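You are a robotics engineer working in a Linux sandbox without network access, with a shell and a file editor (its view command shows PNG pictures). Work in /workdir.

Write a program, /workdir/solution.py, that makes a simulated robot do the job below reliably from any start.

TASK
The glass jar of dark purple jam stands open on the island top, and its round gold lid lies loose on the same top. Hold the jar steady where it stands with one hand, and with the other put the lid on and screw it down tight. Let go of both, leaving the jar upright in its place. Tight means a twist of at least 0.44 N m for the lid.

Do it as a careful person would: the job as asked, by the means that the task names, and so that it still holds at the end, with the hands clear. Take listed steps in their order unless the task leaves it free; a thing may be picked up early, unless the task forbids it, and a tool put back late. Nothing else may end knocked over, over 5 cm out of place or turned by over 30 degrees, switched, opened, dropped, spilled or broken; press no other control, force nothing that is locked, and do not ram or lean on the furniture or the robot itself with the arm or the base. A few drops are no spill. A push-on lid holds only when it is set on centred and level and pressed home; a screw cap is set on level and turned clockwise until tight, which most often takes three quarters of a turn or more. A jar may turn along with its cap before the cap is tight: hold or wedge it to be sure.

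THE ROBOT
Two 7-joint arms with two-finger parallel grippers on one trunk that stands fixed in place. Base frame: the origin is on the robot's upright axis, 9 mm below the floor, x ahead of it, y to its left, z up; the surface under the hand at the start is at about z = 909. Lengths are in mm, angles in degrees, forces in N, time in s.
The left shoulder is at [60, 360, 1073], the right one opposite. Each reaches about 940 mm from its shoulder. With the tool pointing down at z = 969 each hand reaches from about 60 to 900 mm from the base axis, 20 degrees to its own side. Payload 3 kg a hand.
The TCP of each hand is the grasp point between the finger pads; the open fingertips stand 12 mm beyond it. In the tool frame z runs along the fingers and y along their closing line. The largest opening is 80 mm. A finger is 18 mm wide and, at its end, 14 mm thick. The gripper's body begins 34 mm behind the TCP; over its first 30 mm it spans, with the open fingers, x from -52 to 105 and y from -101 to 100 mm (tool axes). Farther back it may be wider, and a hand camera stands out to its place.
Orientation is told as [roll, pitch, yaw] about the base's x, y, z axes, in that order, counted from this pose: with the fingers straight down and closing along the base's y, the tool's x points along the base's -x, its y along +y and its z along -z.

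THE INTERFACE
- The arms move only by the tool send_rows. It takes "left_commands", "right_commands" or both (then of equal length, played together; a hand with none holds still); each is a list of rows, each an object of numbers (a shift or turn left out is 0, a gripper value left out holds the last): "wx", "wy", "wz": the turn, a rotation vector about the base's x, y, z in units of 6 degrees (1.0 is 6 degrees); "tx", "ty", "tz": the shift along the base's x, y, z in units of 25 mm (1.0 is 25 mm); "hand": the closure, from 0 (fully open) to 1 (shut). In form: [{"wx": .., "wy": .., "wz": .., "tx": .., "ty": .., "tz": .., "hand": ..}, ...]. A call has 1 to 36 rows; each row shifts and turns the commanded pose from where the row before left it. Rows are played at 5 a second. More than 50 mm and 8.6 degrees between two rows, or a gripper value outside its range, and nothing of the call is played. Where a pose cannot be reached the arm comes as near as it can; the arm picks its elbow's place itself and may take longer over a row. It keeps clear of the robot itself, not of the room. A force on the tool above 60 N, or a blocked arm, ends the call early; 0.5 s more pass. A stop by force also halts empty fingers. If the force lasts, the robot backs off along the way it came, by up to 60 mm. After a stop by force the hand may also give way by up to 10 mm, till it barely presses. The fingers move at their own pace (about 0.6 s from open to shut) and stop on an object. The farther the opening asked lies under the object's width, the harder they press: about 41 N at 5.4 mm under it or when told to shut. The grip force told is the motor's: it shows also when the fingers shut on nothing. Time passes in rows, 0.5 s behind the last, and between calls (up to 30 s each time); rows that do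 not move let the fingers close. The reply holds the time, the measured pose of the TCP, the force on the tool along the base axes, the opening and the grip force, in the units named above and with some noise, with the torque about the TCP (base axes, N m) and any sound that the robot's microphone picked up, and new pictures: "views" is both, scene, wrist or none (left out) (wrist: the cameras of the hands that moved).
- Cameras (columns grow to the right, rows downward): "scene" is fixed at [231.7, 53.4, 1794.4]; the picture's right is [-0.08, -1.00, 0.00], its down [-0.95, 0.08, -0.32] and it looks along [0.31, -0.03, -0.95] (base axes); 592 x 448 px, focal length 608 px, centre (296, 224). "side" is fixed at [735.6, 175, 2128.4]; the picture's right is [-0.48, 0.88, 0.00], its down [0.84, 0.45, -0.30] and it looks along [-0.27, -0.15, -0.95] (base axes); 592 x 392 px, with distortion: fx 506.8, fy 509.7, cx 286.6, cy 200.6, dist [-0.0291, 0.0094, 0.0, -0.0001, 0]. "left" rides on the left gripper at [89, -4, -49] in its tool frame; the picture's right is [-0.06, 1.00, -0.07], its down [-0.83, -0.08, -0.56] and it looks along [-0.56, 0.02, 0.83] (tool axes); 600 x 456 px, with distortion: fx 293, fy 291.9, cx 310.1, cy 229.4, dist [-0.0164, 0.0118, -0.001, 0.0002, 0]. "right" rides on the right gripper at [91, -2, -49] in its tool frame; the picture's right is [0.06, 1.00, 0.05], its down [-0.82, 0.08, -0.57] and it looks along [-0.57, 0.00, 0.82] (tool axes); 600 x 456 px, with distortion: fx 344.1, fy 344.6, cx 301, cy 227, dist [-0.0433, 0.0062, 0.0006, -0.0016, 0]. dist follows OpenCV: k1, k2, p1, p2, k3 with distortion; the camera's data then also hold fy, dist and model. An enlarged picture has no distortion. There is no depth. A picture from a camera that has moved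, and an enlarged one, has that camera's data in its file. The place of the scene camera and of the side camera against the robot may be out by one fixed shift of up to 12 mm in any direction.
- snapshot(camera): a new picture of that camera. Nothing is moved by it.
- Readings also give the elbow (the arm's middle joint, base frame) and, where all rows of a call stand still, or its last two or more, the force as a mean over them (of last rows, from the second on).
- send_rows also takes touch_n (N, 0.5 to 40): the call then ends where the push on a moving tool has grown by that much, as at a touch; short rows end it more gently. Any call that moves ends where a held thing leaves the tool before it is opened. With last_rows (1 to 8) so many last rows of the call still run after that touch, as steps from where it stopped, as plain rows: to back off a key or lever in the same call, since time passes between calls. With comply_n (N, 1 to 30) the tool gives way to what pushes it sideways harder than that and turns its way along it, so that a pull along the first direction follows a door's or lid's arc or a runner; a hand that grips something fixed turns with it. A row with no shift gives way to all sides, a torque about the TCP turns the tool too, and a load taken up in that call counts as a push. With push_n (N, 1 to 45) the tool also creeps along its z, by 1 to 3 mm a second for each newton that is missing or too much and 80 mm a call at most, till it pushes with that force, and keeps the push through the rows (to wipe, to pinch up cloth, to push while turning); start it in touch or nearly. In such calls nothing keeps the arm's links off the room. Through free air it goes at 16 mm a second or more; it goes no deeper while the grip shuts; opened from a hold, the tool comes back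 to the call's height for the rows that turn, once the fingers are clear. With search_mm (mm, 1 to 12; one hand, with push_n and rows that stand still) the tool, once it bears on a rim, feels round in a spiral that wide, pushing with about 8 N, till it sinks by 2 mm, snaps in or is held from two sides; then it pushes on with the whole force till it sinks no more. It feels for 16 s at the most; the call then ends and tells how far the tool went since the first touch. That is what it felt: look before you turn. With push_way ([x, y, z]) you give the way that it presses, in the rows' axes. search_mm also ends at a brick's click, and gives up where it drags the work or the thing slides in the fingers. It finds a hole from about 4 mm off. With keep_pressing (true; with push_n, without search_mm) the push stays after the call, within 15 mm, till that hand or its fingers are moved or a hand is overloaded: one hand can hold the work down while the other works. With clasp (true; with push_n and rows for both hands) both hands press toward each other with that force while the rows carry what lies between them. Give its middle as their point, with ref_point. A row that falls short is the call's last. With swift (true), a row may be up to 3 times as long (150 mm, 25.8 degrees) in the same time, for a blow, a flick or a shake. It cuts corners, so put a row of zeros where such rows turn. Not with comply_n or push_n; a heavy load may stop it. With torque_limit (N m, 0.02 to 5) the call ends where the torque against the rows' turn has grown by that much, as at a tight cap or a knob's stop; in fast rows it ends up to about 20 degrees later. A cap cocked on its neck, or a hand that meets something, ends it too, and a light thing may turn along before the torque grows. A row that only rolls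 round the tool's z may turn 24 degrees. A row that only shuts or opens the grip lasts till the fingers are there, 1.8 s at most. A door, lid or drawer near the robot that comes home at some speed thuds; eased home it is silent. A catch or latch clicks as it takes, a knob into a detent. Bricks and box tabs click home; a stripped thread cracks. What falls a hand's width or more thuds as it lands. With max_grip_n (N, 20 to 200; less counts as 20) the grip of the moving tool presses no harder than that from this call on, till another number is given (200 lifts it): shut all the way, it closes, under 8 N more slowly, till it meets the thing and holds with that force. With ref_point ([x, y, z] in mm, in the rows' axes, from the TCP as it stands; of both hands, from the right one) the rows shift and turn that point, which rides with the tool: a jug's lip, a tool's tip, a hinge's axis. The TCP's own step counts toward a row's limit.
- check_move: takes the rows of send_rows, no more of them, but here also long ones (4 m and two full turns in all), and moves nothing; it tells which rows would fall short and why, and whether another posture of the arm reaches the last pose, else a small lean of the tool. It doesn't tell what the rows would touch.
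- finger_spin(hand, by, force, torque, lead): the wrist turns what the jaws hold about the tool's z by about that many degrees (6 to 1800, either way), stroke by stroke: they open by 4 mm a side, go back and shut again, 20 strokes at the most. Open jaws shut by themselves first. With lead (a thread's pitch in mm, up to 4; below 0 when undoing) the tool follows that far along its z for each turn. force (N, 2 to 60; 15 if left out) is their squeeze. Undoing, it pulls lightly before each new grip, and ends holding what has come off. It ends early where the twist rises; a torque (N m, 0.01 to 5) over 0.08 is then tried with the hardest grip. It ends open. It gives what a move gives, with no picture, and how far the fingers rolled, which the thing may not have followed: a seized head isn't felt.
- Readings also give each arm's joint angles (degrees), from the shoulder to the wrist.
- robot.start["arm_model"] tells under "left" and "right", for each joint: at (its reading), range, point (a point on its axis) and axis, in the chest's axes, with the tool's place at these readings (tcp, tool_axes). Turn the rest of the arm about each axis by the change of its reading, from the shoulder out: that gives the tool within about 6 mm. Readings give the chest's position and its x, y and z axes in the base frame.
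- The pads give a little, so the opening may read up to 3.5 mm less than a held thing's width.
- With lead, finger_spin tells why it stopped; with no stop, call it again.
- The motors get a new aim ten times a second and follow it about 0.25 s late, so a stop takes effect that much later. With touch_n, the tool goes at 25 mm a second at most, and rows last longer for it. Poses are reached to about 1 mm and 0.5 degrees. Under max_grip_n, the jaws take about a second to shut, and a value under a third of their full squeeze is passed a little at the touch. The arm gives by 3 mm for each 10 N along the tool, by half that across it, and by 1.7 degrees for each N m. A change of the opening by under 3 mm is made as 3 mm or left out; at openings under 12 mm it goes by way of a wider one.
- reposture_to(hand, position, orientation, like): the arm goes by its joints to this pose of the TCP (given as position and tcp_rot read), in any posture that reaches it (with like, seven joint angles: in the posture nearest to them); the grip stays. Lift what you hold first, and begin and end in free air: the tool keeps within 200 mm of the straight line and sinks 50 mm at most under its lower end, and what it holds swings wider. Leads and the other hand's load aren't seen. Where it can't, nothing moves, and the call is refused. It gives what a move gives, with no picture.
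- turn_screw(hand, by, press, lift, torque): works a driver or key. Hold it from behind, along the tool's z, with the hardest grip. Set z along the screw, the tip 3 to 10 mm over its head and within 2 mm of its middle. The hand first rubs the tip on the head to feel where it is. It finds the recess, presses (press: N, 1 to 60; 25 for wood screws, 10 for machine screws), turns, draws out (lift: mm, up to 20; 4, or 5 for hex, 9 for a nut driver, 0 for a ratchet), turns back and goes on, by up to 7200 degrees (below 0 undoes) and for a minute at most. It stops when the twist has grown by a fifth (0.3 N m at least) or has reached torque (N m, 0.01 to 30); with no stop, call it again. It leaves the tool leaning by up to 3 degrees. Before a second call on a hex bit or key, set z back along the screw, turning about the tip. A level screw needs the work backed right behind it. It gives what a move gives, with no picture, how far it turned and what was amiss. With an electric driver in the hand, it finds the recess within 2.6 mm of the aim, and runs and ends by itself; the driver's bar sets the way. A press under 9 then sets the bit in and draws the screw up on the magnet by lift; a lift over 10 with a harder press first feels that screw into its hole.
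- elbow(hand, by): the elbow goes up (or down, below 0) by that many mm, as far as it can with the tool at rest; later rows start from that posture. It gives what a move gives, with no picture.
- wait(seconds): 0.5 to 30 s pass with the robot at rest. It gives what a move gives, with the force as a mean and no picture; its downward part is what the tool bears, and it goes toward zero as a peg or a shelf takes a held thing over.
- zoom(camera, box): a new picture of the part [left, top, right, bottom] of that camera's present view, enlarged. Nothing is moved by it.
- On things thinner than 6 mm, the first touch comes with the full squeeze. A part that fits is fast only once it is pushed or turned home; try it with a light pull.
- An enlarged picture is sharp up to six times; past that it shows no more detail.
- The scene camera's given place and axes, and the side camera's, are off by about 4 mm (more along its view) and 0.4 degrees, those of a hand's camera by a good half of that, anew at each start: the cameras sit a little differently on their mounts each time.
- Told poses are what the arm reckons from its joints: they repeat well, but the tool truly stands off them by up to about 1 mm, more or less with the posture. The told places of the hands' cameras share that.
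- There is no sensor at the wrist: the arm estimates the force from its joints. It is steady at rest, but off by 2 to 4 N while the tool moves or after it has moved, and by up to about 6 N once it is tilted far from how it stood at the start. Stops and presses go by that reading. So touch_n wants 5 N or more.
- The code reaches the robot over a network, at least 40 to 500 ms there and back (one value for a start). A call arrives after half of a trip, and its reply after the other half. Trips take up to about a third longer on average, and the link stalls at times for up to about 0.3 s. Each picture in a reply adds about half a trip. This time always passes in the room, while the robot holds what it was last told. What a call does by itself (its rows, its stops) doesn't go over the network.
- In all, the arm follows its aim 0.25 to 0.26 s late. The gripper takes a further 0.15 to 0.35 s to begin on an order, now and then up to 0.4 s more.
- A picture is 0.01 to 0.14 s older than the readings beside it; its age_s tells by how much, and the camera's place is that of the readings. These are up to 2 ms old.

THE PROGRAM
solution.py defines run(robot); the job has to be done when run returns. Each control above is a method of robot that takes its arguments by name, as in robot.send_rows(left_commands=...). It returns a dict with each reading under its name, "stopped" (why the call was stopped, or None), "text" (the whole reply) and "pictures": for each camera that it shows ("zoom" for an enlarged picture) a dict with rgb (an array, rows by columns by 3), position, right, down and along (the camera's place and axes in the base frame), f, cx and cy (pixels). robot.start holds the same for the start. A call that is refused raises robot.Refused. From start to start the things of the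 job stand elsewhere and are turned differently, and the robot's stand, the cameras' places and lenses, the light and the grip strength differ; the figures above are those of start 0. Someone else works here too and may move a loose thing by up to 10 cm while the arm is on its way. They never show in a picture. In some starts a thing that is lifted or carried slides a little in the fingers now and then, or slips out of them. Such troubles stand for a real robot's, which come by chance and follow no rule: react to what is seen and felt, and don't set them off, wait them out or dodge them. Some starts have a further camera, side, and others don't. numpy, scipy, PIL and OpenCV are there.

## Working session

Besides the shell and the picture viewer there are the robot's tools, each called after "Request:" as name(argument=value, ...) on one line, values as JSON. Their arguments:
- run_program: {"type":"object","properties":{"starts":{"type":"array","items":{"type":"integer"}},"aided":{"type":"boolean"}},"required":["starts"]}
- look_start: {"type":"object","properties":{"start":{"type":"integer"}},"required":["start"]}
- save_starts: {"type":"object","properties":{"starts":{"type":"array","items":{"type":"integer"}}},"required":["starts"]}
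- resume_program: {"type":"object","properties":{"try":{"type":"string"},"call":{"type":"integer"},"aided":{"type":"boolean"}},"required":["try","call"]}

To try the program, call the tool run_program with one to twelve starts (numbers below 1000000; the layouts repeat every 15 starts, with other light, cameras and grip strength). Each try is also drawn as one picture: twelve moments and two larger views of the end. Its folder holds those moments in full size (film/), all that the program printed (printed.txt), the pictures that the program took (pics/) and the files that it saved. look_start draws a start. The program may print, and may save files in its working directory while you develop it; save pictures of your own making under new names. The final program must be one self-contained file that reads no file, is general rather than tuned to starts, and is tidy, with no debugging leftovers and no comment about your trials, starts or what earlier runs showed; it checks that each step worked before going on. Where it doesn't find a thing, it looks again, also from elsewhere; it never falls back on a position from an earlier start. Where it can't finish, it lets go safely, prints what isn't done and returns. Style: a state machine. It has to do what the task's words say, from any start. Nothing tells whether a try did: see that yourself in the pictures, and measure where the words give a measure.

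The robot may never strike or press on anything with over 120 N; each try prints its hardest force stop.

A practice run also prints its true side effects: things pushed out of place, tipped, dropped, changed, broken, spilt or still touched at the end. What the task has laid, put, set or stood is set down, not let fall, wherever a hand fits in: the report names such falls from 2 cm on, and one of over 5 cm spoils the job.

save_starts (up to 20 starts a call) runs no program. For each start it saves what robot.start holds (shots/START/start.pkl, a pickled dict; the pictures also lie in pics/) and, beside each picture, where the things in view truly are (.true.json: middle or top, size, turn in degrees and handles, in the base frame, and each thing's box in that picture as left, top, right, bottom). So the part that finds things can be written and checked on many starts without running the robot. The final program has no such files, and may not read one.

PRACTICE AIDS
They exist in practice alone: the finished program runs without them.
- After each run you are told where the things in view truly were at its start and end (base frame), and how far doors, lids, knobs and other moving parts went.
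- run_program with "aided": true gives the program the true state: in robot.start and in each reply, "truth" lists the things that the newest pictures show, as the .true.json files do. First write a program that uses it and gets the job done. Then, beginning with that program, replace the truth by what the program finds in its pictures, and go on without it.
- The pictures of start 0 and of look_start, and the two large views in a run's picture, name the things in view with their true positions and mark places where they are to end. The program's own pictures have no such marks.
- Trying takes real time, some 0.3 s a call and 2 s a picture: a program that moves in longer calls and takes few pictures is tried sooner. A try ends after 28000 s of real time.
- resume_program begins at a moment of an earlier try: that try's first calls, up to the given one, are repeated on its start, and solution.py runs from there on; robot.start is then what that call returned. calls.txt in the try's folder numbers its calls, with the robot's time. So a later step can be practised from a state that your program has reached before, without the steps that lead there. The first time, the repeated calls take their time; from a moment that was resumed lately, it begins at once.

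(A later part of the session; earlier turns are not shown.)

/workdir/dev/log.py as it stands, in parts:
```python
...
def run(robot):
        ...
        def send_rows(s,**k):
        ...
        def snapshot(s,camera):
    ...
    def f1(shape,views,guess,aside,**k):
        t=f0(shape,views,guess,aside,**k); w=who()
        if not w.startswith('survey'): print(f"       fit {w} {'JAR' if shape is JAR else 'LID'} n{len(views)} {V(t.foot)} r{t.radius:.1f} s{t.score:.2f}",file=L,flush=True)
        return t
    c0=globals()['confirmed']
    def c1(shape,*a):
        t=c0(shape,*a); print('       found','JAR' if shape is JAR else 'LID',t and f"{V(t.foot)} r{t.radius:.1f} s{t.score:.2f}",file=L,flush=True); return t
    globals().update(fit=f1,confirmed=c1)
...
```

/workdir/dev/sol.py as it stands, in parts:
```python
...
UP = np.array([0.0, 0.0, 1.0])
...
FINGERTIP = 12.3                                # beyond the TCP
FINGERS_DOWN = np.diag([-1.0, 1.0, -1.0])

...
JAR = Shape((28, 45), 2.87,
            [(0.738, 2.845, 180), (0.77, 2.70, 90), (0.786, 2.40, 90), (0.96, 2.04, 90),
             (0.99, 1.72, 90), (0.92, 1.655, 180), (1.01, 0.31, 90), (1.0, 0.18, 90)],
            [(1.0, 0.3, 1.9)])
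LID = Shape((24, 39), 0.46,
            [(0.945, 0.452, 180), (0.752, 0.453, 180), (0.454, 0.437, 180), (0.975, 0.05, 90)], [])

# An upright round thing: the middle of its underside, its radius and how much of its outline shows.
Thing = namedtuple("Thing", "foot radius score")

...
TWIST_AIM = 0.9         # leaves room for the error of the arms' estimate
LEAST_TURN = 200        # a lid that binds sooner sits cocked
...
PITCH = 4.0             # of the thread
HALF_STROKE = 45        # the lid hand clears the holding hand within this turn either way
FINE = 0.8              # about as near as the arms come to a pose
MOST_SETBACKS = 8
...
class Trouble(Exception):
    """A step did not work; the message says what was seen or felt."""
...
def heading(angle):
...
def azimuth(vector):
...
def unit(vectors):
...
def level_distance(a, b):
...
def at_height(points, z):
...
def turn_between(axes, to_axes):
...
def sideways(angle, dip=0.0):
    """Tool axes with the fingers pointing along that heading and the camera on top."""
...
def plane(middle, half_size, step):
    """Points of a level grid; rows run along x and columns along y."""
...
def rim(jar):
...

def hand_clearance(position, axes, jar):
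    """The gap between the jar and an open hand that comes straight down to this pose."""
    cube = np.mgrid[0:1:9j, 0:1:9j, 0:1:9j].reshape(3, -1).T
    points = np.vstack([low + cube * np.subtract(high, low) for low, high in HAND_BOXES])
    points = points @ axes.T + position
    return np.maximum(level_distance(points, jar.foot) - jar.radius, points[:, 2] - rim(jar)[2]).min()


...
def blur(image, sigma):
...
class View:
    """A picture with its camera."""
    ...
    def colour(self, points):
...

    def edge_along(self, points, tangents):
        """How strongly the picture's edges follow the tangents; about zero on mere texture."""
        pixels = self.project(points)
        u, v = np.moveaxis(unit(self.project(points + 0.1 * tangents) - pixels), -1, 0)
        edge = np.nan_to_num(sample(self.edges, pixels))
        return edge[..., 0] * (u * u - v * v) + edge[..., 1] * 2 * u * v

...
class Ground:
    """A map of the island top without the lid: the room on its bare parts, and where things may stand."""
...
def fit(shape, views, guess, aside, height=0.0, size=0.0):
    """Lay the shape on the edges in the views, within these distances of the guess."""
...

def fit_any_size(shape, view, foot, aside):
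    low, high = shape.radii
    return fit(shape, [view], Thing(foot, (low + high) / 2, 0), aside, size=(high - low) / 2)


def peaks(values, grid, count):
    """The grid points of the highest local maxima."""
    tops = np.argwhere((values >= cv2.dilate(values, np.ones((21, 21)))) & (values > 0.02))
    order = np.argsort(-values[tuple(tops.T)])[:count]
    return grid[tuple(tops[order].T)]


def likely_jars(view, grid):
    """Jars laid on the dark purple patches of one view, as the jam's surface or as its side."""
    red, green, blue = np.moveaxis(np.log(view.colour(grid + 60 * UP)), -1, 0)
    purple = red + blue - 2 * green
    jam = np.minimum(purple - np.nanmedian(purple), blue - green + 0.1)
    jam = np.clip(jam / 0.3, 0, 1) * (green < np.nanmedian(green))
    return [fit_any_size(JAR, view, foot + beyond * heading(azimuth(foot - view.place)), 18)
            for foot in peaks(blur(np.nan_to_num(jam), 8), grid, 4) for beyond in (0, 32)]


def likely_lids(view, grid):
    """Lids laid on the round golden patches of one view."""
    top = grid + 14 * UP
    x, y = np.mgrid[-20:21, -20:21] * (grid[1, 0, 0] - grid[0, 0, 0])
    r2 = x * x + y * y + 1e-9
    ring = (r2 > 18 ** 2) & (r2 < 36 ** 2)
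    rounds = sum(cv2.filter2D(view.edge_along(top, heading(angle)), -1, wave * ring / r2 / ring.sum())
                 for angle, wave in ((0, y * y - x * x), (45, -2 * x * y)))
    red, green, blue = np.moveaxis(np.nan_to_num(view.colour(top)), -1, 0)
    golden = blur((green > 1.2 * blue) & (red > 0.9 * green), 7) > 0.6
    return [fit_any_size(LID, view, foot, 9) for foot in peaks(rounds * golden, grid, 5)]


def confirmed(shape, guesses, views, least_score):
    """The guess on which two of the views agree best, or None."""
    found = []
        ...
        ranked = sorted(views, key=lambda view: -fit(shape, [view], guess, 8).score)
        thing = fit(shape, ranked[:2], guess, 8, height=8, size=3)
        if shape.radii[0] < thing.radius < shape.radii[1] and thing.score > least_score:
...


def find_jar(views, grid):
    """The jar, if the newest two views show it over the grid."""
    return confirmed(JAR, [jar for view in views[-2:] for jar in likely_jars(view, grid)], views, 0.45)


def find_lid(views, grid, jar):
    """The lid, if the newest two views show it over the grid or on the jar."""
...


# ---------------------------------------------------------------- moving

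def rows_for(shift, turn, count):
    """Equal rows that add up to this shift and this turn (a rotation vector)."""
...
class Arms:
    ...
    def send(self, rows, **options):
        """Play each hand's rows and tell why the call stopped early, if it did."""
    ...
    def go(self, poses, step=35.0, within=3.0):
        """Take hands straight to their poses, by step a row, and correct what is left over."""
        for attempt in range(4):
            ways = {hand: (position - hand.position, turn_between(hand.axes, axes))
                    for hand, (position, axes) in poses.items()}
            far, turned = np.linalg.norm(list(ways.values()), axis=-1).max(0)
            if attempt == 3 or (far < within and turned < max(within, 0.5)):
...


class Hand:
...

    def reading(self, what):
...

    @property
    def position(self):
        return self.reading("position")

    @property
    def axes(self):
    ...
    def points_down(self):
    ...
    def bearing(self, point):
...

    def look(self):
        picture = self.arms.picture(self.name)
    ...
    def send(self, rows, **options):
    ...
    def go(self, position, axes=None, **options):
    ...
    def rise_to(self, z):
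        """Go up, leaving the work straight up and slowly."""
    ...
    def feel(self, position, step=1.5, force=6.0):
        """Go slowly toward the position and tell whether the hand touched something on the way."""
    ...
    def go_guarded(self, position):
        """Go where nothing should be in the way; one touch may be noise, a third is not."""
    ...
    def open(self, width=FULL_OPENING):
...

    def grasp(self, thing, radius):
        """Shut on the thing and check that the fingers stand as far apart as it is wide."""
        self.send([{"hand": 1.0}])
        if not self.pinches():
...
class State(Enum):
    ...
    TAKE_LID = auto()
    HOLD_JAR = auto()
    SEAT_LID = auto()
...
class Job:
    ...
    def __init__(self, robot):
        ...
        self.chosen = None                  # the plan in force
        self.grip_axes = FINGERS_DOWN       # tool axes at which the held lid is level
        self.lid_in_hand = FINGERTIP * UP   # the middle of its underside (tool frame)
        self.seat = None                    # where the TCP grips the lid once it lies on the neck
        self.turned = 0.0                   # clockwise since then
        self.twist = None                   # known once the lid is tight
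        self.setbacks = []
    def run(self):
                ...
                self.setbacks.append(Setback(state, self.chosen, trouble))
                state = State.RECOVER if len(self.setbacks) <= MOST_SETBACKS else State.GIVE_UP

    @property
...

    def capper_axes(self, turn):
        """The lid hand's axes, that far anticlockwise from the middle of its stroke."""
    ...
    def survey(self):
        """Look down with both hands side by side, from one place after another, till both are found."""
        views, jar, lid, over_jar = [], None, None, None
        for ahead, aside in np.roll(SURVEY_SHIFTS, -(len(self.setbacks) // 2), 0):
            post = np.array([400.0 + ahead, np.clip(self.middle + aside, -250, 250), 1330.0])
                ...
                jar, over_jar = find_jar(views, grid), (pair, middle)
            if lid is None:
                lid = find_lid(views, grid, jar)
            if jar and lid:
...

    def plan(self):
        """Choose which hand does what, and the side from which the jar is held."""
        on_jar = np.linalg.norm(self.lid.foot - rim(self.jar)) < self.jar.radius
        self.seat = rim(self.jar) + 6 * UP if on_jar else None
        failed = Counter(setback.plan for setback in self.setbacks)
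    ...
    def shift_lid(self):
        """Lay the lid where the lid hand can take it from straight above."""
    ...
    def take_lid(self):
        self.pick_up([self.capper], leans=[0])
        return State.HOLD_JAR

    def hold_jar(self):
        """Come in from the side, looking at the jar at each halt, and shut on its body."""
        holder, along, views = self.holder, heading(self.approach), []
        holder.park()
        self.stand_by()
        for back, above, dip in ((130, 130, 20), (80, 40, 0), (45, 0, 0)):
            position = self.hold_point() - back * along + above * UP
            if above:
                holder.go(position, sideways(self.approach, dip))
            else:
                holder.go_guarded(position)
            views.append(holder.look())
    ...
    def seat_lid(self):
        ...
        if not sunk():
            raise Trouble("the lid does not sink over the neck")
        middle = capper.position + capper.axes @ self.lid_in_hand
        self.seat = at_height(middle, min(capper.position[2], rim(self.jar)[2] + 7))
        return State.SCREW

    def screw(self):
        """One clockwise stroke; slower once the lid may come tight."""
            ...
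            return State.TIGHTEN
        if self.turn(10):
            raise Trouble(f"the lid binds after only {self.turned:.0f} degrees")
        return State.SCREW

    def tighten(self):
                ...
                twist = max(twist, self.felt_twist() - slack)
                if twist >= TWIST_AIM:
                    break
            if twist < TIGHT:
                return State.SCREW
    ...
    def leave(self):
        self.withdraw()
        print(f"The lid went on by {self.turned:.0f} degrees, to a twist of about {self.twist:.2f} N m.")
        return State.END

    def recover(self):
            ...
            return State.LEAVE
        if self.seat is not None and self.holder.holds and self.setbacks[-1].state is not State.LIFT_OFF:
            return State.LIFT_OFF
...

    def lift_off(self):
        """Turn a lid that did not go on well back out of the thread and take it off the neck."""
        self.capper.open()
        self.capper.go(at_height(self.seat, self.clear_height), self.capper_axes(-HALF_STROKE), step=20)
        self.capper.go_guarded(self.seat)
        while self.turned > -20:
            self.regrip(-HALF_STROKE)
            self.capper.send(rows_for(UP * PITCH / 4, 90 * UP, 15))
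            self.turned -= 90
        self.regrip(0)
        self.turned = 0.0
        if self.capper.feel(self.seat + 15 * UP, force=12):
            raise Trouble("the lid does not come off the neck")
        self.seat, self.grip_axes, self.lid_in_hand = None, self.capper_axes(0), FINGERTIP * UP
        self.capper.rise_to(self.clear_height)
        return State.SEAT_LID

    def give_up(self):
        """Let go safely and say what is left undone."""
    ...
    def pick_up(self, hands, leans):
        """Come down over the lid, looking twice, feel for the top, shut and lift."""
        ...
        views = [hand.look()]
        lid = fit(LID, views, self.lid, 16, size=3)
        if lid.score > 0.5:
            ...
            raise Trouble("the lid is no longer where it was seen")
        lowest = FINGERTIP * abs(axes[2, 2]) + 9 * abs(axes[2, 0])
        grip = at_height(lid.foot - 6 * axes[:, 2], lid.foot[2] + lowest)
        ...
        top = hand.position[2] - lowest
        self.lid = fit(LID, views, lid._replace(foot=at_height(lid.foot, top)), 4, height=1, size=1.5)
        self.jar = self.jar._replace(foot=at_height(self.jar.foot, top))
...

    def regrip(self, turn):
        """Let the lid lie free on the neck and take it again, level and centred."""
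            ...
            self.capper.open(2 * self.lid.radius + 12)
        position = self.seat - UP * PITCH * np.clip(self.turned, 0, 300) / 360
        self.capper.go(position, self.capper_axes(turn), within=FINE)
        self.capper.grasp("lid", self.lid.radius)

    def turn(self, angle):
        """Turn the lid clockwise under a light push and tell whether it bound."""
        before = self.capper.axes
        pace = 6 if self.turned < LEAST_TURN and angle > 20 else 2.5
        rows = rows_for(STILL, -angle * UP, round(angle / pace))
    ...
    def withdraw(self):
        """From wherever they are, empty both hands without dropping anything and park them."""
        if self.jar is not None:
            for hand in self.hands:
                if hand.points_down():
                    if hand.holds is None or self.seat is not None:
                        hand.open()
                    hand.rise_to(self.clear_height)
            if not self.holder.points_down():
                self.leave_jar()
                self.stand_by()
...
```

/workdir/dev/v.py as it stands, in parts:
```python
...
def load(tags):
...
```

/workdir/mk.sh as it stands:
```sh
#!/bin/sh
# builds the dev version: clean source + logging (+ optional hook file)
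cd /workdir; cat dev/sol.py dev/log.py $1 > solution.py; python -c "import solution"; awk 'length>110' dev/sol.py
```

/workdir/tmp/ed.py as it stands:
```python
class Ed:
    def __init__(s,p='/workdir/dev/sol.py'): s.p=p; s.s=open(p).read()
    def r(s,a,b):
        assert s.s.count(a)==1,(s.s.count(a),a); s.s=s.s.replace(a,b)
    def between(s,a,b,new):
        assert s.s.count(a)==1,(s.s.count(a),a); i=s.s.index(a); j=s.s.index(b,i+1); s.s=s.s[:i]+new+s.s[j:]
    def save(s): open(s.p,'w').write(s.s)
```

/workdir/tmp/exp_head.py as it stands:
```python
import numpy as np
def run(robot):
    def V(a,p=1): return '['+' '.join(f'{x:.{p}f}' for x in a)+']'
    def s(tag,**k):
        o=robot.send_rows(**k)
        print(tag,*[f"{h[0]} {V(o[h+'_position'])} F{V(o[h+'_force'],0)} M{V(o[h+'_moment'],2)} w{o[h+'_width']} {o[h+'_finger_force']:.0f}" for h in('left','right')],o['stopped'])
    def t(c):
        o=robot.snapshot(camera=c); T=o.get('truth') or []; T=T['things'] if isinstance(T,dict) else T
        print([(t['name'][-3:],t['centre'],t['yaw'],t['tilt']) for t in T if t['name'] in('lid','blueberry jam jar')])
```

Request:
resume_program(try="026_start53", call=37, aided=true)

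```text
start 53: the program ran to its end; ended at 105 s after 19 calls; force stops 0; side effects: food is still touched; food/cap is still touched; picture: runs/037_start53/film.png
truly, at the start (base frame, mm): blueberry jam jar middle [700.0, -50.0, 1011.0], turned 148.0 degrees; lid middle [600.0, 191.0, 961.0], turned -62.0 degrees
truly, at the end (base frame, mm): blueberry jam jar middle [700.0, -49.0, 1013.0], turned 148.0 degrees; lid middle [695.0, -46.0, 1074.0], turned 17.0 degrees; felt pad middle [796.0, -221.0, 955.0], turned -101.0 degrees; felt pad backing card middle [829.0, -213.0, 953.0], turned -110.0 degrees; left island drawer middle [673.0, -29.0, 788.0], slid to 0.0 (shut 0.0, open 352.0); felt pad middle [829.0, -233.0, 955.0], turned -27.0 degrees; jewelled tray foot middle [933.0, 130.0, 990.0], turned -77.0 degrees; bare wooden block middle [798.0, -329.0, 973.0], turned -56.0 degrees; felt pad middle [1001.0, 46.0, 971.0], turned 149.0 degrees; felt pad middle [977.0, 139.0, 971.0], turned 112.0 degrees; felt pad middle [1058.0, -119.0, 971.0], turned -174.0 degrees; marble tray middle [1073.0, -22.0, 961.0], turned -73.0 degrees; jewelled tray foot middle [1038.0, -226.0, 990.0], turned -75.0 degrees; felt pad middle [1083.0, 71.0, 971.0], turned 38.0 degrees; gold wooden block middle [971.0, -335.0, 973.0], turned -73.0 degrees; white warning sticker middle [1113.0, -42.0, 970.0], turned 107.0 degrees
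truly, parts that move: left island drawer slides from 0 (shut) to 352 (open) mm: 0 at the start, 0 to 0 on the way, 0 at the end
centre l [697.7 -35.4 1021.3] F[3 -4 3] M[0.07 0.32 -0.31] w77.6 58 r [696.2 -45.8 1075.4] F[0 -0 0] M[0.08 0.17 0.08] w79.7 0 None
shut l [697.3 -35.6 1021.2] F[2 -3 5] M[0.21 0.28 -0.42] w77.6 58 r [696.7 -46.0 1075.2] F[2 0 -0] M[-0.17 0.23 0.26] w66.5 56 None
[('jar', [700.0, -50.0, 1011.0], 148.0, 0), ('lid', [696.0, -45.0, 1071.0], 17.0, 0)]
up l [696.9 -35.2 1021.1] F[2 -4 6] M[0.08 0.13 -0.25] w77.6 58 r [696.9 -45.7 1075.1] F[2 1 -4] M[0.00 0.03 0.04] w66.6 57 None
[('jar', [699.0, -49.0, 1011.0], 147.0, 0), ('lid', [695.0, -44.0, 1071.0], 17.0, 0)]
up l [696.7 -35.9 1021.1] F[1 -5 8] M[0.27 0.03 0.79] w77.6 58 r [696.9 -46.2 1075.7] F[3 2 -8] M[-0.20 0.11 -1.21] w66.8 57 None
[('jar', [699.0, -49.0, 1011.0], 147.0, 0), ('lid', [695.0, -45.0, 1071.0], 17.0, 0)]
up l [696.9 -35.9 1021.4] F[-0 -5 10] M[0.27 -0.14 -0.17] w77.6 58 r [696.8 -46.6 1076.2] F[3 0 -11] M[-0.31 0.32 0.28] w66.8 57 None
[('jar', [699.0, -49.0, 1011.0], 147.0, 1), ('lid', [695.0, -45.0, 1071.0], 17.0, 1)]
up l [697.0 -35.6 1022.2] F[2 -1 11] M[-0.13 0.02 -1.33] w77.6 58 r [696.7 -46.4 1077.2] F[3 -1 -15] M[-0.03 0.36 1.08] w66.8 57 None
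[('jar', [699.0, -49.0, 1012.0], 147.0, 1), ('lid', [695.0, -45.0, 1072.0], 16.0, 1)]
up l [696.8 -35.8 1022.7] F[-3 -4 14] M[-0.19 -0.60 0.46] w77.6 58 r [696.4 -46.9 1078.1] F[6 1 -17] M[-0.11 0.50 -0.56] w66.8 57 None
[('jar', [699.0, -49.0, 1012.0], 147.0, 1), ('lid', [694.0, -45.0, 1073.0], 17.0, 1)]
up l [697.0 -35.8 1023.1] F[-1 -4 17] M[-0.06 -0.12 -0.70] w77.6 58 r [696.7 -46.9 1079.0] F[6 -1 -20] M[0.13 0.63 0.40] w66.8 58 None
[('jar', [699.0, -49.0, 1013.0], 147.0, 1), ('lid', [694.0, -46.0, 1074.0], 17.0, 1)]
up l [697.2 -36.0 1023.0] F[-1 -2 18] M[-0.16 -0.29 -0.02] w77.6 58 r [696.5 -47.1 1079.8] F[6 -3 -20] M[0.04 0.46 -0.06] w66.6 57 None
[('jar', [700.0, -49.0, 1013.0], 148.0, 2), ('lid', [695.0, -46.0, 1073.0], 17.0, 2)]
up l [698.0 -35.8 1023.4] F[-4 -3 23] M[0.46 -0.35 1.24] w77.6 58 r [696.6 -47.2 1080.7] F[6 -1 -25] M[-0.50 0.46 -1.50] w66.8 58 None
[('jar', [700.0, -49.0, 1013.0], 148.0, 2), ('lid', [695.0, -46.0, 1074.0], 17.0, 2)]
```

```bash
cd /workdir && cp tmp/exp_head.py solution.py; cat >> solution.py <<'E'
    rng=np.random.default_rng(1)
    def q(**k): return robot.send_rows(**k)
    o=robot.start
    for i in range(40):
        p=np.array(o['right_position']); d=(np.array([700.6,-50,1084.5])+rng.uniform(-.6,.6,3)-p)/25
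        u=q(right_commands=[dict(tz=d[2]/3)]*3+[dict(tx=d[0],ty=d[1])]+[dict(wz=(147.5-o['right_tcp_rot'][2])/24)]*4+[{}])
        a=q(right_commands=[dict(tz=-1.2/25)]*16,touch_n=6)
        o=q(right_commands=[dict(hand=0)])
        T=robot.snapshot(camera='left')['truth']; T=T['things'] if isinstance(T,dict) else T
        T={t['name'][-3:]:t for t in T}
        print(f"{u['right_force'][2]:.0f}/{a['right_position'][2]-1070:.1f}/{T['lid']['centre'][2]-1060:.0f}",end=' ')
        if np.hypot(*np.subtract(T['lid']['centre'],T['jar']['centre'])[:2])>3: print(T['lid'],T['jar']); break
        d=(np.array([700.7,-50,1074.5])-o['right_position'])/25
        o=q(right_commands=[dict(tx=d[0],ty=d[1],tz=d[2]),{},dict(hand=1)])
        o=q(right_commands=[dict(wz=1)]*4+[{}])
E
```

```text
(no output)
```

Request:
resume_program(try="026_start53", call=35, aided=true)

```text
start 53: the program ran to its end; ended at 99 s after 10 calls; force stops 0; side effects: food is still touched; picture: runs/038_start53/film.png
truly, at the start (base frame, mm): blueberry jam jar middle [700.0, -50.0, 1011.0], turned 148.0 degrees; lid middle [600.0, 191.0, 961.0], turned -62.0 degrees
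truly, at the end (base frame, mm): blueberry jam jar middle [701.0, -50.0, 1011.0], turned 148.0 degrees; lid middle [694.0, -48.0, 1070.0], turned 22.0 degrees; felt pad middle [796.0, -221.0, 955.0], turned -101.0 degrees; felt pad middle [841.0, -199.0, 955.0], turned -64.0 degrees; felt pad backing card middle [829.0, -213.0, 953.0], turned -110.0 degrees; left island drawer middle [673.0, -29.0, 788.0], slid to 0.0 (shut 0.0, open 352.0); felt pad middle [829.0, -233.0, 955.0], turned -27.0 degrees; jewelled tray foot middle [933.0, 130.0, 990.0], turned -77.0 degrees; bare wooden block middle [798.0, -329.0, 973.0], turned -56.0 degrees; felt pad middle [1001.0, 46.0, 971.0], turned 149.0 degrees; felt pad middle [977.0, 139.0, 971.0], turned 112.0 degrees; felt pad middle [1058.0, -119.0, 971.0], turned -174.0 degrees; marble tray middle [1073.0, -22.0, 961.0], turned -73.0 degrees; jewelled tray foot middle [1038.0, -226.0, 990.0], turned -75.0 degrees; felt pad middle [1083.0, 71.0, 971.0], turned 38.0 degrees; gold wooden block middle [971.0, -335.0, 973.0], turned -73.0 degrees
truly, parts that move: left island drawer slides from 0 (shut) to 352 (open) mm: 0 at the start, 0 to 0 on the way, 0 at the end
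0/2.7/8 -0/11.9/10 {'name': 'lid', 'centre': [694.0, -48.0, 1070.0], 'size': [69.0, 68.0, 16.0], 'yaw': 22.0, 'tilt': 0, 'foot_top_z': [1062.0, 1078.0]} {'name': 'blueberry jam jar', 'centre': [701.0, -50.0, 1011.0], 'size': [81.0, 81.0, 115.0], 'yaw': 148.0, 'tilt': 0, 'foot_top_z': [953.0, 1068.0]}
```

```bash
cd /workdir && tail -5 runs/038_start53/calls.txt; cp tmp/exp_head.py solution.py; cat >> solution.py <<'E'
    t('left')
    s('still',right_commands=[{}]*3); t('left')
    s('open',right_commands=[{'hand':0}]); t('left')
E
```

```text
41 91.7 s send_rows
42 94.5 s send_rows
43 96.5 s send_rows
44 97.8 s send_rows
45 98.3 s snapshot
```

Request:
resume_program(try="038_start53", call=43, aided=true)

```text
start 53: the program ran to its end; ended at 102 s after 5 calls; force stops 0; side effects: food is still touched; picture: runs/039_start53/film.png
truly, at the start (base frame, mm): blueberry jam jar middle [700.0, -50.0, 1011.0], turned 148.0 degrees; lid middle [600.0, 191.0, 961.0], turned -62.0 degrees
truly, at the end (base frame, mm): blueberry jam jar middle [701.0, -50.0, 1011.0], turned 148.0 degrees; lid middle [701.0, -50.0, 1068.0], turned 24.0 degrees; felt pad middle [796.0, -221.0, 955.0], turned -101.0 degrees; felt pad backing card middle [829.0, -213.0, 953.0], turned -110.0 degrees; left island drawer middle [673.0, -29.0, 788.0], slid to 0.0 (shut 0.0, open 352.0); felt pad middle [829.0, -233.0, 955.0], turned -27.0 degrees; jewelled tray foot middle [933.0, 130.0, 990.0], turned -77.0 degrees; bare wooden block middle [798.0, -329.0, 973.0], turned -56.0 degrees; felt pad middle [1001.0, 46.0, 971.0], turned 149.0 degrees; felt pad middle [977.0, 139.0, 971.0], turned 112.0 degrees; felt pad middle [1058.0, -119.0, 971.0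], turned -174.0 degrees; marble tray middle [1073.0, -22.0, 961.0], turned -73.0 degrees; jewelled tray foot middle [1038.0, -226.0, 990.0], turned -75.0 degrees; felt pad middle [1083.0, 71.0, 971.0], turned 38.0 degrees; gold wooden block middle [971.0, -335.0, 973.0], turned -73.0 degrees; white warning sticker middle [1113.0, -42.0, 970.0], turned 107.0 degrees
truly, parts that move: left island drawer slides from 0 (shut) to 352 (open) mm: 0 at the start, 0 to 0 on the way, 0 at the end
[('jar', [701.0, -50.0, 1011.0], 148.0, 0), ('lid', [702.0, -51.0, 1076.0], 23.0, 0)]
still l [697.8 -35.1 1021.3] F[2 -4 2] M[-0.05 0.24 -0.14] w77.6 58 r [701.1 -50.4 1082.1] F[0 0 0] M[0.07 0.32 0.00] w66.6 58 None
[('jar', [701.0, -50.0, 1011.0], 148.0, 0), ('lid', [702.0, -51.0, 1076.0], 23.0, 0)]
open l [697.8 -35.1 1021.3] F[2 -4 3] M[0.06 0.00 -0.20] w77.6 58 r [701.2 -50.4 1082.1] F[0 0 0] M[0.05 0.32 0.01] w79.7 0 None
[('jar', [701.0, -50.0, 1011.0], 148.0, 0), ('lid', [701.0, -50.0, 1068.0], 24.0, 0)]
```

```bash
cd /workdir && cp tmp/exp_head.py solution.py; cat >> solution.py <<'E'
    rng=np.random.default_rng(1)
    def q(**k): return robot.send_rows(**k)
    o=robot.start
    for g,pause in((30,0),(200,1),(200,0)):
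      o=q(right_commands=[dict(hand=1)],max_grip_n=g); print('\n',g,pause)
      for i in range(20):
        p=np.array(o['right_position']); d=(np.array([700.6,-50,1084.5])+rng.uniform(-.6,.6,3)-p)/25
        u=q(right_commands=[dict(tz=d[2]/3)]*3+[dict(tx=d[0],ty=d[1])]+[dict(wz=(147.5-o['right_tcp_rot'][2])/24)]*4+[{}])
        a=q(right_commands=[dict(tz=-1.2/25)]*16,touch_n=6)
        if pause: q(right_commands=[{}]*4)
        o=q(right_commands=[dict(hand=0)])
        T=robot.snapshot(camera='left')['truth']; T=T['things'] if isinstance(T,dict) else T
        T={t['name'][-3:]:t for t in T}
        print(f"{a['right_position'][2]-1070:.1f}/{T['lid']['centre'][2]-1060:.0f}",end=' ')
        if np.hypot(*np.subtract(T['lid']['centre'],T['jar']['centre'])[:2])>3: print(T['lid'],T['jar']); return
        d=(np.array([700.7,-50,1074.5])-o['right_position'])/25
        o=q(right_commands=[dict(tx=d[0],ty=d[1],tz=d[2]),{},dict(hand=1)])
        o=q(right_commands=[dict(wz=1)]*4+[{}])
E
```

```text
(no output)
```

Request:
resume_program(try="026_start53", call=35, aided=true)

```text
start 53: the program ran to its end; ended at 176 s after 47 calls; force stops 0; side effects: food is still touched; picture: runs/040_start53/film.png
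truly, at the start (base frame, mm): blueberry jam jar middle [700.0, -50.0, 1011.0], turned 148.0 degrees; lid middle [600.0, 191.0, 961.0], turned -62.0 degrees
truly, at the end (base frame, mm): blueberry jam jar middle [700.0, -49.0, 1011.0], turned 148.0 degrees; lid middle [697.0, -48.0, 1071.0], turned -77.0 degrees; felt pad middle [796.0, -221.0, 955.0], turned -101.0 degrees; felt pad backing card middle [829.0, -213.0, 953.0], turned -110.0 degrees; left island drawer middle [673.0, -29.0, 788.0], slid to 0.0 (shut 0.0, open 352.0); felt pad middle [829.0, -233.0, 955.0], turned -27.0 degrees; jewelled tray foot middle [933.0, 130.0, 990.0], turned -77.0 degrees; bare wooden block middle [798.0, -329.0, 973.0], turned -56.0 degrees; felt pad middle [1001.0, 46.0, 971.0], turned 149.0 degrees; felt pad middle [977.0, 139.0, 971.0], turned 112.0 degrees; felt pad middle [1058.0, -119.0, 971.0], turned -174.0 degrees; marble tray middle [1073.0, -22.0, 961.0], turned -73.0 degrees; jewelled tray foot middle [1038.0, -226.0, 990.0], turned -75.0 degrees; felt pad middle [1083.0, 71.0, 971.0], turned 38.0 degrees; gold wooden block middle [971.0, -335.0, 973.0], turned -73.0 degrees; white warning sticker middle [1113.0, -42.0, 970.0], turned 107.0 degrees
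truly, parts that move: left island drawer slides from 0 (shut) to 352 (open) mm: 0 at the start, 0 to 0 on the way, 0 at the end

 30 0
2.7/8 4.3/8 4.5/8 13.4/8 12.6/8 5.6/8 4.4/8 12.7/11 {'name': 'lid', 'centre': [697.0, -48.0, 1071.0], 'size': [69.0, 68.0, 16.0], 'yaw': -77.0, 'tilt': 10, 'foot_top_z': [1055.0, 1087.0]} {'name': 'blueberry jam jar', 'centre': [700.0, -49.0, 1011.0], 'size': [81.0, 81.0, 115.0], 'yaw': 148.0, 'tilt': 0, 'foot_top_z': [953.0, 1068.0]}
```

```bash
cd /workdir && cat > tmp/u2.py <<'E'
import pickle,sys,cv2,glob,numpy as np
sys.path.insert(0,'dev')
from sol import *
FACE=LID._replace(rings=LID.rings[1:3]); F1=LID._replace(rings=LID.rings[2:3]); EDGE=LID._replace(rings=LID.rings[:1])
def golden(v,t):
    pts=t.foot+.45*t.radius*UP+np.concatenate([r*t.radius*heading(np.arange(0,360,10.)) for r in(.3,.5,.65,.8)])
    r,g,b=np.nan_to_num(v.colour(pts)).T
    return ((g>1.2*b)&(r>.9*g)).mean()
R={}
for d in sorted(glob.glob('runs/015_*')+glob.glob('runs/02[56]_*')+glob.glob('runs/030_*')):
    try: Q=pickle.load(open(d+'/Q.pkl','rb'))
    except: continue
    for i,p in enumerate(Q):
        if 'lid' not in p['truth'] or not ('pick_up' in p['tag'] or (p['tag'].startswith('release') and i==len(Q)-1) or '030' in d): continue
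        sh=[q.get('shift') for q in Q if q['cam']==p['cam']][-1]
        if sh is None: continue
        v=View(p,p['pose'][1]@sh); T=p['truth']['lid']
        g=Thing(np.array([*T['centre'][:2],T['foot_top_z'][0]]),np.mean(T['size'][:2])/2,0)
        if level_distance(g.foot,p['pose'][0])>40: continue
        t=fit(LID,[v],g,6,size=2); e=fit(EDGE,[v],g,6,size=2)
        k=('jar' if 'release' in p['tag'] else 'high' if p['pose'][0][2]-g.foot[2]>80 else 'low',T['tilt']>90)
        R.setdefault(k,[]).append([t.score,e.score,fit(FACE,[v],t,1).score,fit(F1,[v],t,1).score,golden(v,t)])
for k,a in R.items(): print(k,len(a),'LID EDGE FACE F1 gold\n',np.percentile(a,[0,10,50,100],axis=0).round(2))
E
python tmp/u2.py; grep -c "screw.turn.*torque grew" runs/02[56]_*/log.txt | tr '\n' ' ' | sed 's/runs.0//g; s/.log.txt//g'; python -c "
import pickle;s=pickle.load(open('/workdir/shots/0/start.pkl','rb'));m=s['arm_model']['left'];print([j['range'] for j in m['joints']] if 'joints' in m else m.keys());print([k for k in s])"
```

```text
('high', False) 46 LID EDGE FACE F1 gold
 [[0.73 0.89 0.56 0.41 0.99]
 [0.78 0.95 0.66 0.55 0.99]
 [0.89 0.99 0.82 0.77 1.  ]
 [0.95 1.   0.91 0.9  1.  ]]
('low', False) 46 LID EDGE FACE F1 gold
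 [[0.66 0.83 0.44 0.16 1.  ]
 [0.72 0.91 0.52 0.32 1.  ]
 [0.96 0.99 0.98 0.98 1.  ]
 [0.99 1.   1.   1.   1.  ]]
('jar', False) 23 LID EDGE FACE F1 gold
 [[0.76 0.93 0.63 0.46 0.65]
 [0.82 0.96 0.72 0.62 0.85]
 [0.98 0.99 0.99 1.   1.  ]
 [1.   1.   1.   1.   1.  ]]
('high', True) 3 LID EDGE FACE F1 gold
 [[0.58 0.98 0.33 0.15 1.  ]
 [0.58 0.98 0.34 0.16 1.  ]
 [0.58 0.99 0.38 0.16 1.  ]
 [0.6  1.   0.49 0.26 1.  ]]
('low', True) 2 LID EDGE FACE F1 gold
 [[0.45 0.99 0.33 0.38 1.  ]
 [0.46 0.99 0.33 0.38 1.  ]
 [0.51 0.99 0.36 0.39 1.  ]
 [0.56 1.   0.4  0.39 1.  ]]
25_start26:1 25_start30:1 25_start31:1 25_start32:1 25_start33:1 25_start34:1 25_start35:1 25_start36:1 25_start37:1 25_start38:1 25_start39:1 25_start41:1 26_start40:1 26_start42:1 26_start43:1 26_start44:1 26_start45:0 26_start46:1 26_start47:1 26_start48:1 26_start49:1 26_start50:1 26_start53:6 26_start56:1 dict_keys(['at', 'range', 'point', 'axis', 'slides', 'tcp', 'tool_axes'])
['stopped', 'text', 'time', 'left_position', 'left_tcp_rot', 'left_force', 'left_moment', 'left_width', 'left_finger_force', 'left_joint angles', 'left_elbow', 'right_position', 'right_tcp_rot', 'right_force', 'right_moment', 'right_width', 'right_finger_force', 'right_joint angles', 'right_elbow', 'chest position', 'chest axes', 'pictures', 'arm_model']
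```

```bash
cd /workdir && cp dev/sol.py dev/sol_v2.py && PYTHONPATH=tmp python - <<'E'
from ed import Ed
e=Ed()
e.r('''(0.975, 0.05, 90)], [])
''','''(0.975, 0.05, 90)], [])
LID_EDGE = LID._replace(rings=LID.rings[:1])    # shows whichever way up the lid lies
LID_TO_JAR = 0.845                              # the ratio of their radii
''')
e.r('''FINE = 0.8 ''','''GENTLE, FIRM = 32, 200  # limits of the grip force (N): to carry the thin lid, and to hold or turn
FINE = 0.8 ''')
e.between('def likely_lids(view, grid):','    top = grid + 14','''def golden_spots(view, grid):
    """The places of the round golden patches in one view, each with that view."""
''')
e.r('''    return [fit_any_size(LID, view, foot, 9) for foot in peaks(rounds * golden, grid, 5)]''',
'''    return [(foot, view) for foot in peaks(rounds * (blur(view.golden(top), 7) > 0.6), grid, 5)]''')
e.r('''    red, green, blue = np.moveaxis(np.nan_to_num(view.colour(top)), -1, 0)
    golden = blur((green > 1.2 * blue) & (red > 0.9 * green), 7) > 0.6
''','')
e.r('''    def edge_along(self''','''    def golden(self, points):
        red, green, blue = np.moveaxis(np.nan_to_num(self.colour(points)), -1, 0)
        return (green > 1.2 * blue) & (red > 0.9 * green)

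    def edge_along(self''')
e.between('def fit_any_size(','def peaks(','')
e.r('''    return [fit_any_size(JAR, view, foot + beyond * heading(azimuth(foot - view.place)), 18)
            for foot in peaks(blur(np.nan_to_num(jam), 8), grid, 4) for beyond in (0, 32)]
''','''    feet = [foot + beyond * heading(azimuth(foot - view.place))
            for foot in peaks(blur(np.nan_to_num(jam), 8), grid, 4) for beyond in (0, 32)]
    low, high = JAR.radii
    return [fit(JAR, [view], Thing(foot, (low + high) / 2, 0), 18, size=(high - low) / 2) for foot in feet]
''')
e.r('''def confirmed(shape, guesses, views, least_score):''','''def confirmed(shape, guesses, views, least_score, size):''')
e.r('''guess, 8, height=8, size=3)''','''guess, 8, height=8, size=size)''')
e.r('''    return confirmed(JAR, [jar for view in views[-2:] for jar in likely_jars(view, grid)], views, 0.45)''',
'''    guesses = [jar for view in views[-2:] for jar in likely_jars(view, grid)]
    return confirmed(JAR, guesses, views, 0.45, size=3)''')
e.between('def find_lid(','# ---------------------------------------------------------------- moving','''def find_lid(shape, spots, views, jar):
    """A lid of the size that fits the jar, if two views show it at one of the spots."""
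    radius = LID_TO_JAR * jar.radius
    guesses = [fit(shape, [view], Thing(foot, radius, 0), 10, size=2) for foot, view in spots]
    return confirmed(shape, guesses, views, 0.68 if shape is LID else 0.8, size=1.5)


def face_up(view, lid):
    """Whether the lid shows the rings that are pressed into its face."""
    return fit(LID, [view], lid, 3, size=2).score > 0.67


''')
# moving
e.r('''            ways = {hand: (position - hand.position, turn_between(hand.axes, axes))
                    for hand, (position, axes) in poses.items()}
''','''            ways = {hand: hand.way_to(*pose) for hand, pose in poses.items()}
''')
e.r('''    def look(self):''','''    def way_to(self, position, axes):
        """The shift and the turn to this pose; the long way round where the wrist would meet its stop."""
        turn = turn_between(self.axes, axes)
        wrist = self.reading("joint angles")[6] + self.bearing(self.position) - self.bearing(position)
        if abs(turn[2]) > max(90, 0.9 * np.linalg.norm(turn)) and abs(wrist + turn[2]) > 180:
            turn -= 360 * unit(turn)
        return position - self.position, turn

    def look(self):''')
e.r('''    def grasp(self, thing, radius):''','''    def grasp(self, thing, radius, force=FIRM):''')
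e.r('''self.send([{"hand": 1.0}])''','''self.send([{"hand": 1.0}], max_grip_n=force)''')
e.r('''    HOLD_JAR = auto()''','''    TURN_OVER = auto()
    HOLD_JAR = auto()''')
e.r('''        self.twist = None                   # known''','''        self.snagged = False                # whether it has bound early since then
        self.twist = None                   # known''')
e.r('''        self.grip_axes = FINGERS_DOWN  ''','''        self.upturned = False               # whether the lid lay with its hollow side up
        self.grip_axes = FINGERS_DOWN  ''')
e.r('''                state = State.RECOVER if len(self.setbacks) <= MOST_SETBACKS else State.GIVE_UP
''','''                state = State.GIVE_UP if self.hopeless else State.RECOVER

    @property
    def hopeless(self):
        """Too much has gone wrong, or a lid that is stuck on the neck would have to be forced."""
        states = [setback.state for setback in self.setbacks]
        return len(states) > MOST_SETBACKS or states[-2:] == [State.LIFT_OFF] * 2
''')
e.between('        views, jar, lid, over_jar = [], None, None, None','        for ahead','        views, spots, jar, lid, over_jar = [], [], None, None, None\n')
e.between('''            if lid is None:
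                lid = find_lid''','    def plan(self):','''            spots += [spot for view in pair for spot in golden_spots(view, grid)]
            if jar and self.seat is None:
                lid = find_lid(LID, spots, views, jar)
            elif jar:
                lid = self.lid._replace(foot=neck(jar))
            if lid:
                break
        if jar and not lid:
            beside = [(foot, view) for foot, view in spots if level_distance(foot, jar.foot) > 50]
            lid = (find_lid(LID_EDGE, beside, views, jar)
                   or find_lid(LID, [(neck(jar), view) for view in views], views, jar))
        if not lid:
            raise Trouble(f"the {'lid' if jar else 'jar'} shows in none of the pictures")
        self.jar, self.lid, self.ground = jar, lid, Ground(*over_jar, lid)
        self.middle = (jar.foot[1] + lid.foot[1]) / 2
        return State.PLAN

''')
e.r('''def hand_clearance(''','''def neck(jar):
    """The middle of the underside of a lid that lies loose over the jar's neck."""
    return rim(jar) - 0.2 * jar.radius * UP


def hand_clearance(''')
e.r('''        self.seat = rim(self.jar) + 6 * UP if on_jar else None''','''        self.seat = neck(self.jar) + GRIP_DEPTH * UP if on_jar else None''')
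e.r('''FINGERS_DOWN = np.diag''','''GRIP_DEPTH = FINGERTIP + 1.5                    # from the TCP to the underside of a held lid
FINGERS_DOWN = np.diag''')
e.r('''self.lid_in_hand = FINGERTIP * UP   #''','''self.lid_in_hand = GRIP_DEPTH * UP  #''')
e.r('''        self.pick_up([self.capper], leans=[0])
        return State.HOLD_JAR
''','''        self.pick_up([self.capper], leans=[0])
        return State.TURN_OVER if self.upturned else State.HOLD_JAR

    def turn_over(self):
        """Pass the lid to the other hand, which so takes it from its face, and lay it down again."""
        self.face_hands(200)
        self.face_hands(45, step=20, within=FINE)
        self.face_hands(2 * GRIP_DEPTH - LID.height * self.lid.radius, step=4, within=FINE)
        self.holder.grasp("lid", self.lid.radius, GENTLE)
        self.capper.open()
        self.grip_axes, self.lid_in_hand = FINGERS_DOWN, GRIP_DEPTH * UP
        self.withdraw()
        return State.SURVEY
''')
e.r('''            raise Trouble("the lid does not sink over the neck")
''','''            raise Trouble("the lid does not sink over the neck")
        capper.send([{}] * 4)
''')
e.r('''        self.seat = at_height(middle, min(capper.position[2], rim(self.jar)[2] + 7))
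''','''        self.seat = at_height(middle, min(capper.position[2], rim(self.jar)[2] + 7))
        self.turned, self.snagged = 0.0, False
''')
e.r('''        if self.turn(10):
            raise Trouble(f"the lid binds after only {self.turned:.0f} degrees")
''','''        if self.snagged:
            raise Trouble(f"the lid binds after only {self.turned:.0f} degrees")
        self.snagged = True
''')
e.r("self.turned < LEAST_TURN and angle > 20 else","self.turned < LEAST_TURN and not self.snagged else")
e.r('''            if twist >= TWIST_AIM:
                break
        self.twist''','''            if twist >= 0.8 * TWIST_AIM:
                break
        self.twist''')
e.between('''        if self.seat is not None and self.holder.holds and''','''        self.withdraw()
        return State.SURVEY

    def lift_off''','''        state = self.setbacks[-1].state
        if state is State.SEAT_LID and not self.carrier:
            self.seat = neck(self.jar) + GRIP_DEPTH * UP    # it may have fallen on the neck
        if self.seat is not None and self.holder.holds and state is not State.LIFT_OFF:
            return State.LIFT_OFF
''')
e.between('    def lift_off(self):','    def give_up','''    def lift_off(self):
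        """Turn a lid that did not go on well back out of the thread and take it off the neck."""
        if not self.carrier:
            self.return_to_lid()
        while self.turned > -20:
            self.regrip(-HALF_STROKE)
            if self.capper.send(rows_for(UP * PITCH / 4, 90 * UP, 20), torque_limit=1.5):
                raise Trouble("the lid does not turn back")
            self.turned -= 90
        self.regrip(0, GENTLE)
        self.turned = 0.0
        if self.capper.feel(self.seat + 15 * UP, force=12):
            raise Trouble("the lid does not come off the neck")
        self.seat, self.grip_axes, self.lid_in_hand = None, self.capper_axes(0), GRIP_DEPTH * UP
        self.capper.rise_to(self.clear_height)
        return State.SEAT_LID

''')
e.between('''        lid = fit(LID, views, self.lid, 16, size=3)''','''        lowest = FINGERTIP''','''        lid = fit(LID_EDGE, views, self.lid, 16, size=2)
        self.upturned = not face_up(views[0], lid)
        shape = LID_EDGE if self.upturned else LID
        if lid.score > 0.7:
            hand.go_guarded(lid.foot + 55 * UP)
            views.append(hand.look())
            lid = fit(shape, views, lid, 8, height=14, size=3)
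        if len(views) < 2 or min(fit(shape, [view], lid, 1).score for view in views) < 0.5:
            raise Trouble("the lid is no longer where it was seen")
''')
e.r("self.lid = fit(LID, views, lid._replace(","self.lid = fit(shape, views, lid._replace(")
e.r('''        self.turned = 0.0
        hand.grasp("lid", self.lid.radius)''','''        self.turned = 0.0
        hand.grasp("lid", self.lid.radius, GENTLE)''')
e.r('''    def regrip(self, turn):''','''    def face_hands(self, gap, **options):
        """Point the hands at each other over the top, their fingers crosswise, their TCPs that far apart."""
        toward = self.holder.side * heading(90)
        place = np.array([600.0, 0.0, self.clear_height + 90]) - 20 * toward
        level = Rotation.from_euler("x", 90 * self.holder.side, degrees=True).as_matrix() @ FINGERS_DOWN
        self.arms.go({self.capper: (place, level),
                      self.holder: (place + gap * toward, sideways(azimuth(-toward)))}, **options)

    def return_to_lid(self):
        """Look for the lid on the neck from two sides, and bring the open lid hand down round it."""
        capper, views = self.capper, []
        capper.open()
        capper.rise_to(self.clear_height)
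        for turn in (HALF_STROKE, -HALF_STROKE):
            capper.go(at_height(self.seat, self.clear_height), self.capper_axes(turn), step=20)
            views.append(capper.look())
        lid = fit(LID, views, self.lid._replace(foot=neck(self.jar) + 2 * UP), 16, height=8)
        face = plane(lid.foot + LID.height * lid.radius * UP, (16, 16), 2)
        if lid.score < 0.35 or np.mean([view.golden(face) for view in views]) < 0.6:
            self.seat = None
            raise Trouble("the lid does not show on the neck")
        self.seat = lid.foot + (GRIP_DEPTH + self.screwed_down) * UP
        capper.go(lid.foot + 35 * UP, self.capper_axes(-HALF_STROKE), step=6, within=FINE)
        capper.go_guarded(lid.foot + GRIP_DEPTH * UP)

    def regrip(self, turn, force=FIRM):''')
e.r('''        position = self.seat - UP * PITCH * np.clip(self.turned, 0, 300) / 360
        self.capper.go(position, self.capper_axes(turn), within=FINE)
        self.capper.grasp("lid", self.lid.radius)''','''        self.capper.go(self.seat - self.screwed_down * UP, self.capper_axes(turn), within=FINE)
        self.capper.grasp("lid", self.lid.radius, force)''')
e.r('''    def capper_axes(self, turn):''','''    @property
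    def screwed_down(self):
        return PITCH * np.clip(self.turned, 0, 300) / 360

    def capper_axes(self, turn):''')
e.r('''        if self.jar is not None:
            for hand in self.hands:''','''        if self.jar is not None:
            if not self.capper.points_down():
                (self.capper if self.carrier is self.holder else self.holder).open()
                self.face_hands(200, step=12)
            for hand in self.hands:''')
e.r("            if not self.holder.points_down():\n","            if self.holder.position[2] < self.clear_height - 10:\n")
e.save()
e=Ed('/workdir/dev/log.py')
e.r("def c1(shape,*a):\n        t=c0(shape,*a);","def c1(shape,*a,**k):\n        t=c0(shape,*a,**k);")
e.s=e.s.replace("'JAR' if shape is JAR else 'LID'","'JAR' if shape is JAR else 'LID' if shape is LID else 'EDGE'")
e.save()
E
cat > tmp/h2.py <<'E'

def SETUP(robot,job):
    while True:
        try:
            job.survey(); s=job.plan()
            if s is State.SHIFT_LID: job.shift_lid(); continue
            job.take_lid(); job.turn_over(); break
        except Trouble as t:
            print('setup',t); job.withdraw(); job.n=getattr(job,'n',0)+1
            if job.n>2: return
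    print('flipped')
E
./mk.sh tmp/h2.py
```

```text
(no output)
```

Request:
run_program(starts=[0,1], aided=true)

```text
start 0: the program ran to its end; ended at 308 s after 144 calls; force stops 0; side effects: none; picture: runs/041_start0/film.png
truly, at the start (base frame, mm): blueberry jam jar middle [493.0, -34.0, 963.0], turned 61.0 degrees; felt pad middle [750.0, -286.0, 911.0], turned -76.0 degrees; lid middle [643.0, 129.0, 917.0], turned -34.0 degrees; felt pad middle [775.0, -263.0, 911.0], turned -2.0 degrees; felt pad backing card middle [782.0, -280.0, 910.0], turned -48.0 degrees; felt pad middle [773.0, -311.0, 911.0], turned -39.0 degrees; felt pad middle [797.0, -288.0, 911.0], turned 35.0 degrees; left island drawer middle [633.0, -63.0, 755.0], slid to 0.0 (shut 0.0, open 329.0)
truly, at the end (base frame, mm): blueberry jam jar middle [493.0, -34.0, 963.0], turned 61.0 degrees
truly, parts that move: left island drawer slides from 0 (shut) to 329 (open) mm: 0 at the start, 0 to 0 on the way, 0 at the end
flipped
The lid went on by 274 degrees, to a twist of about 0.98 N m.

start 1: the program ran to its end; ended at 313 s after 144 calls; force stops 0; side effects: none; picture: runs/041_start1/film.png
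truly, at the start (base frame, mm): blueberry jam jar middle [588.0, -295.0, 934.0], turned -60.0 degrees; lid middle [577.0, 167.0, 892.0], turned -123.0 degrees; jewelled tray foot middle [901.0, 103.0, 919.0], turned -76.0 degrees
truly, at the end (base frame, mm): blueberry jam jar middle [587.0, -294.0, 934.0], turned -61.0 degrees; lid middle [587.0, -294.0, 980.0], turned 32.0 degrees
truly, parts that move: left island drawer slides from 0 (shut) to 326 (open) mm: 0 at the start, 0 to 0 on the way, 0 at the end; right island drawer slides from 0 (shut) to 326 (open) mm: 0 at the start, 0 to 0 on the way, 0 at the end
flipped
The lid went on by 273 degrees, to a twist of about 1.21 N m.
```

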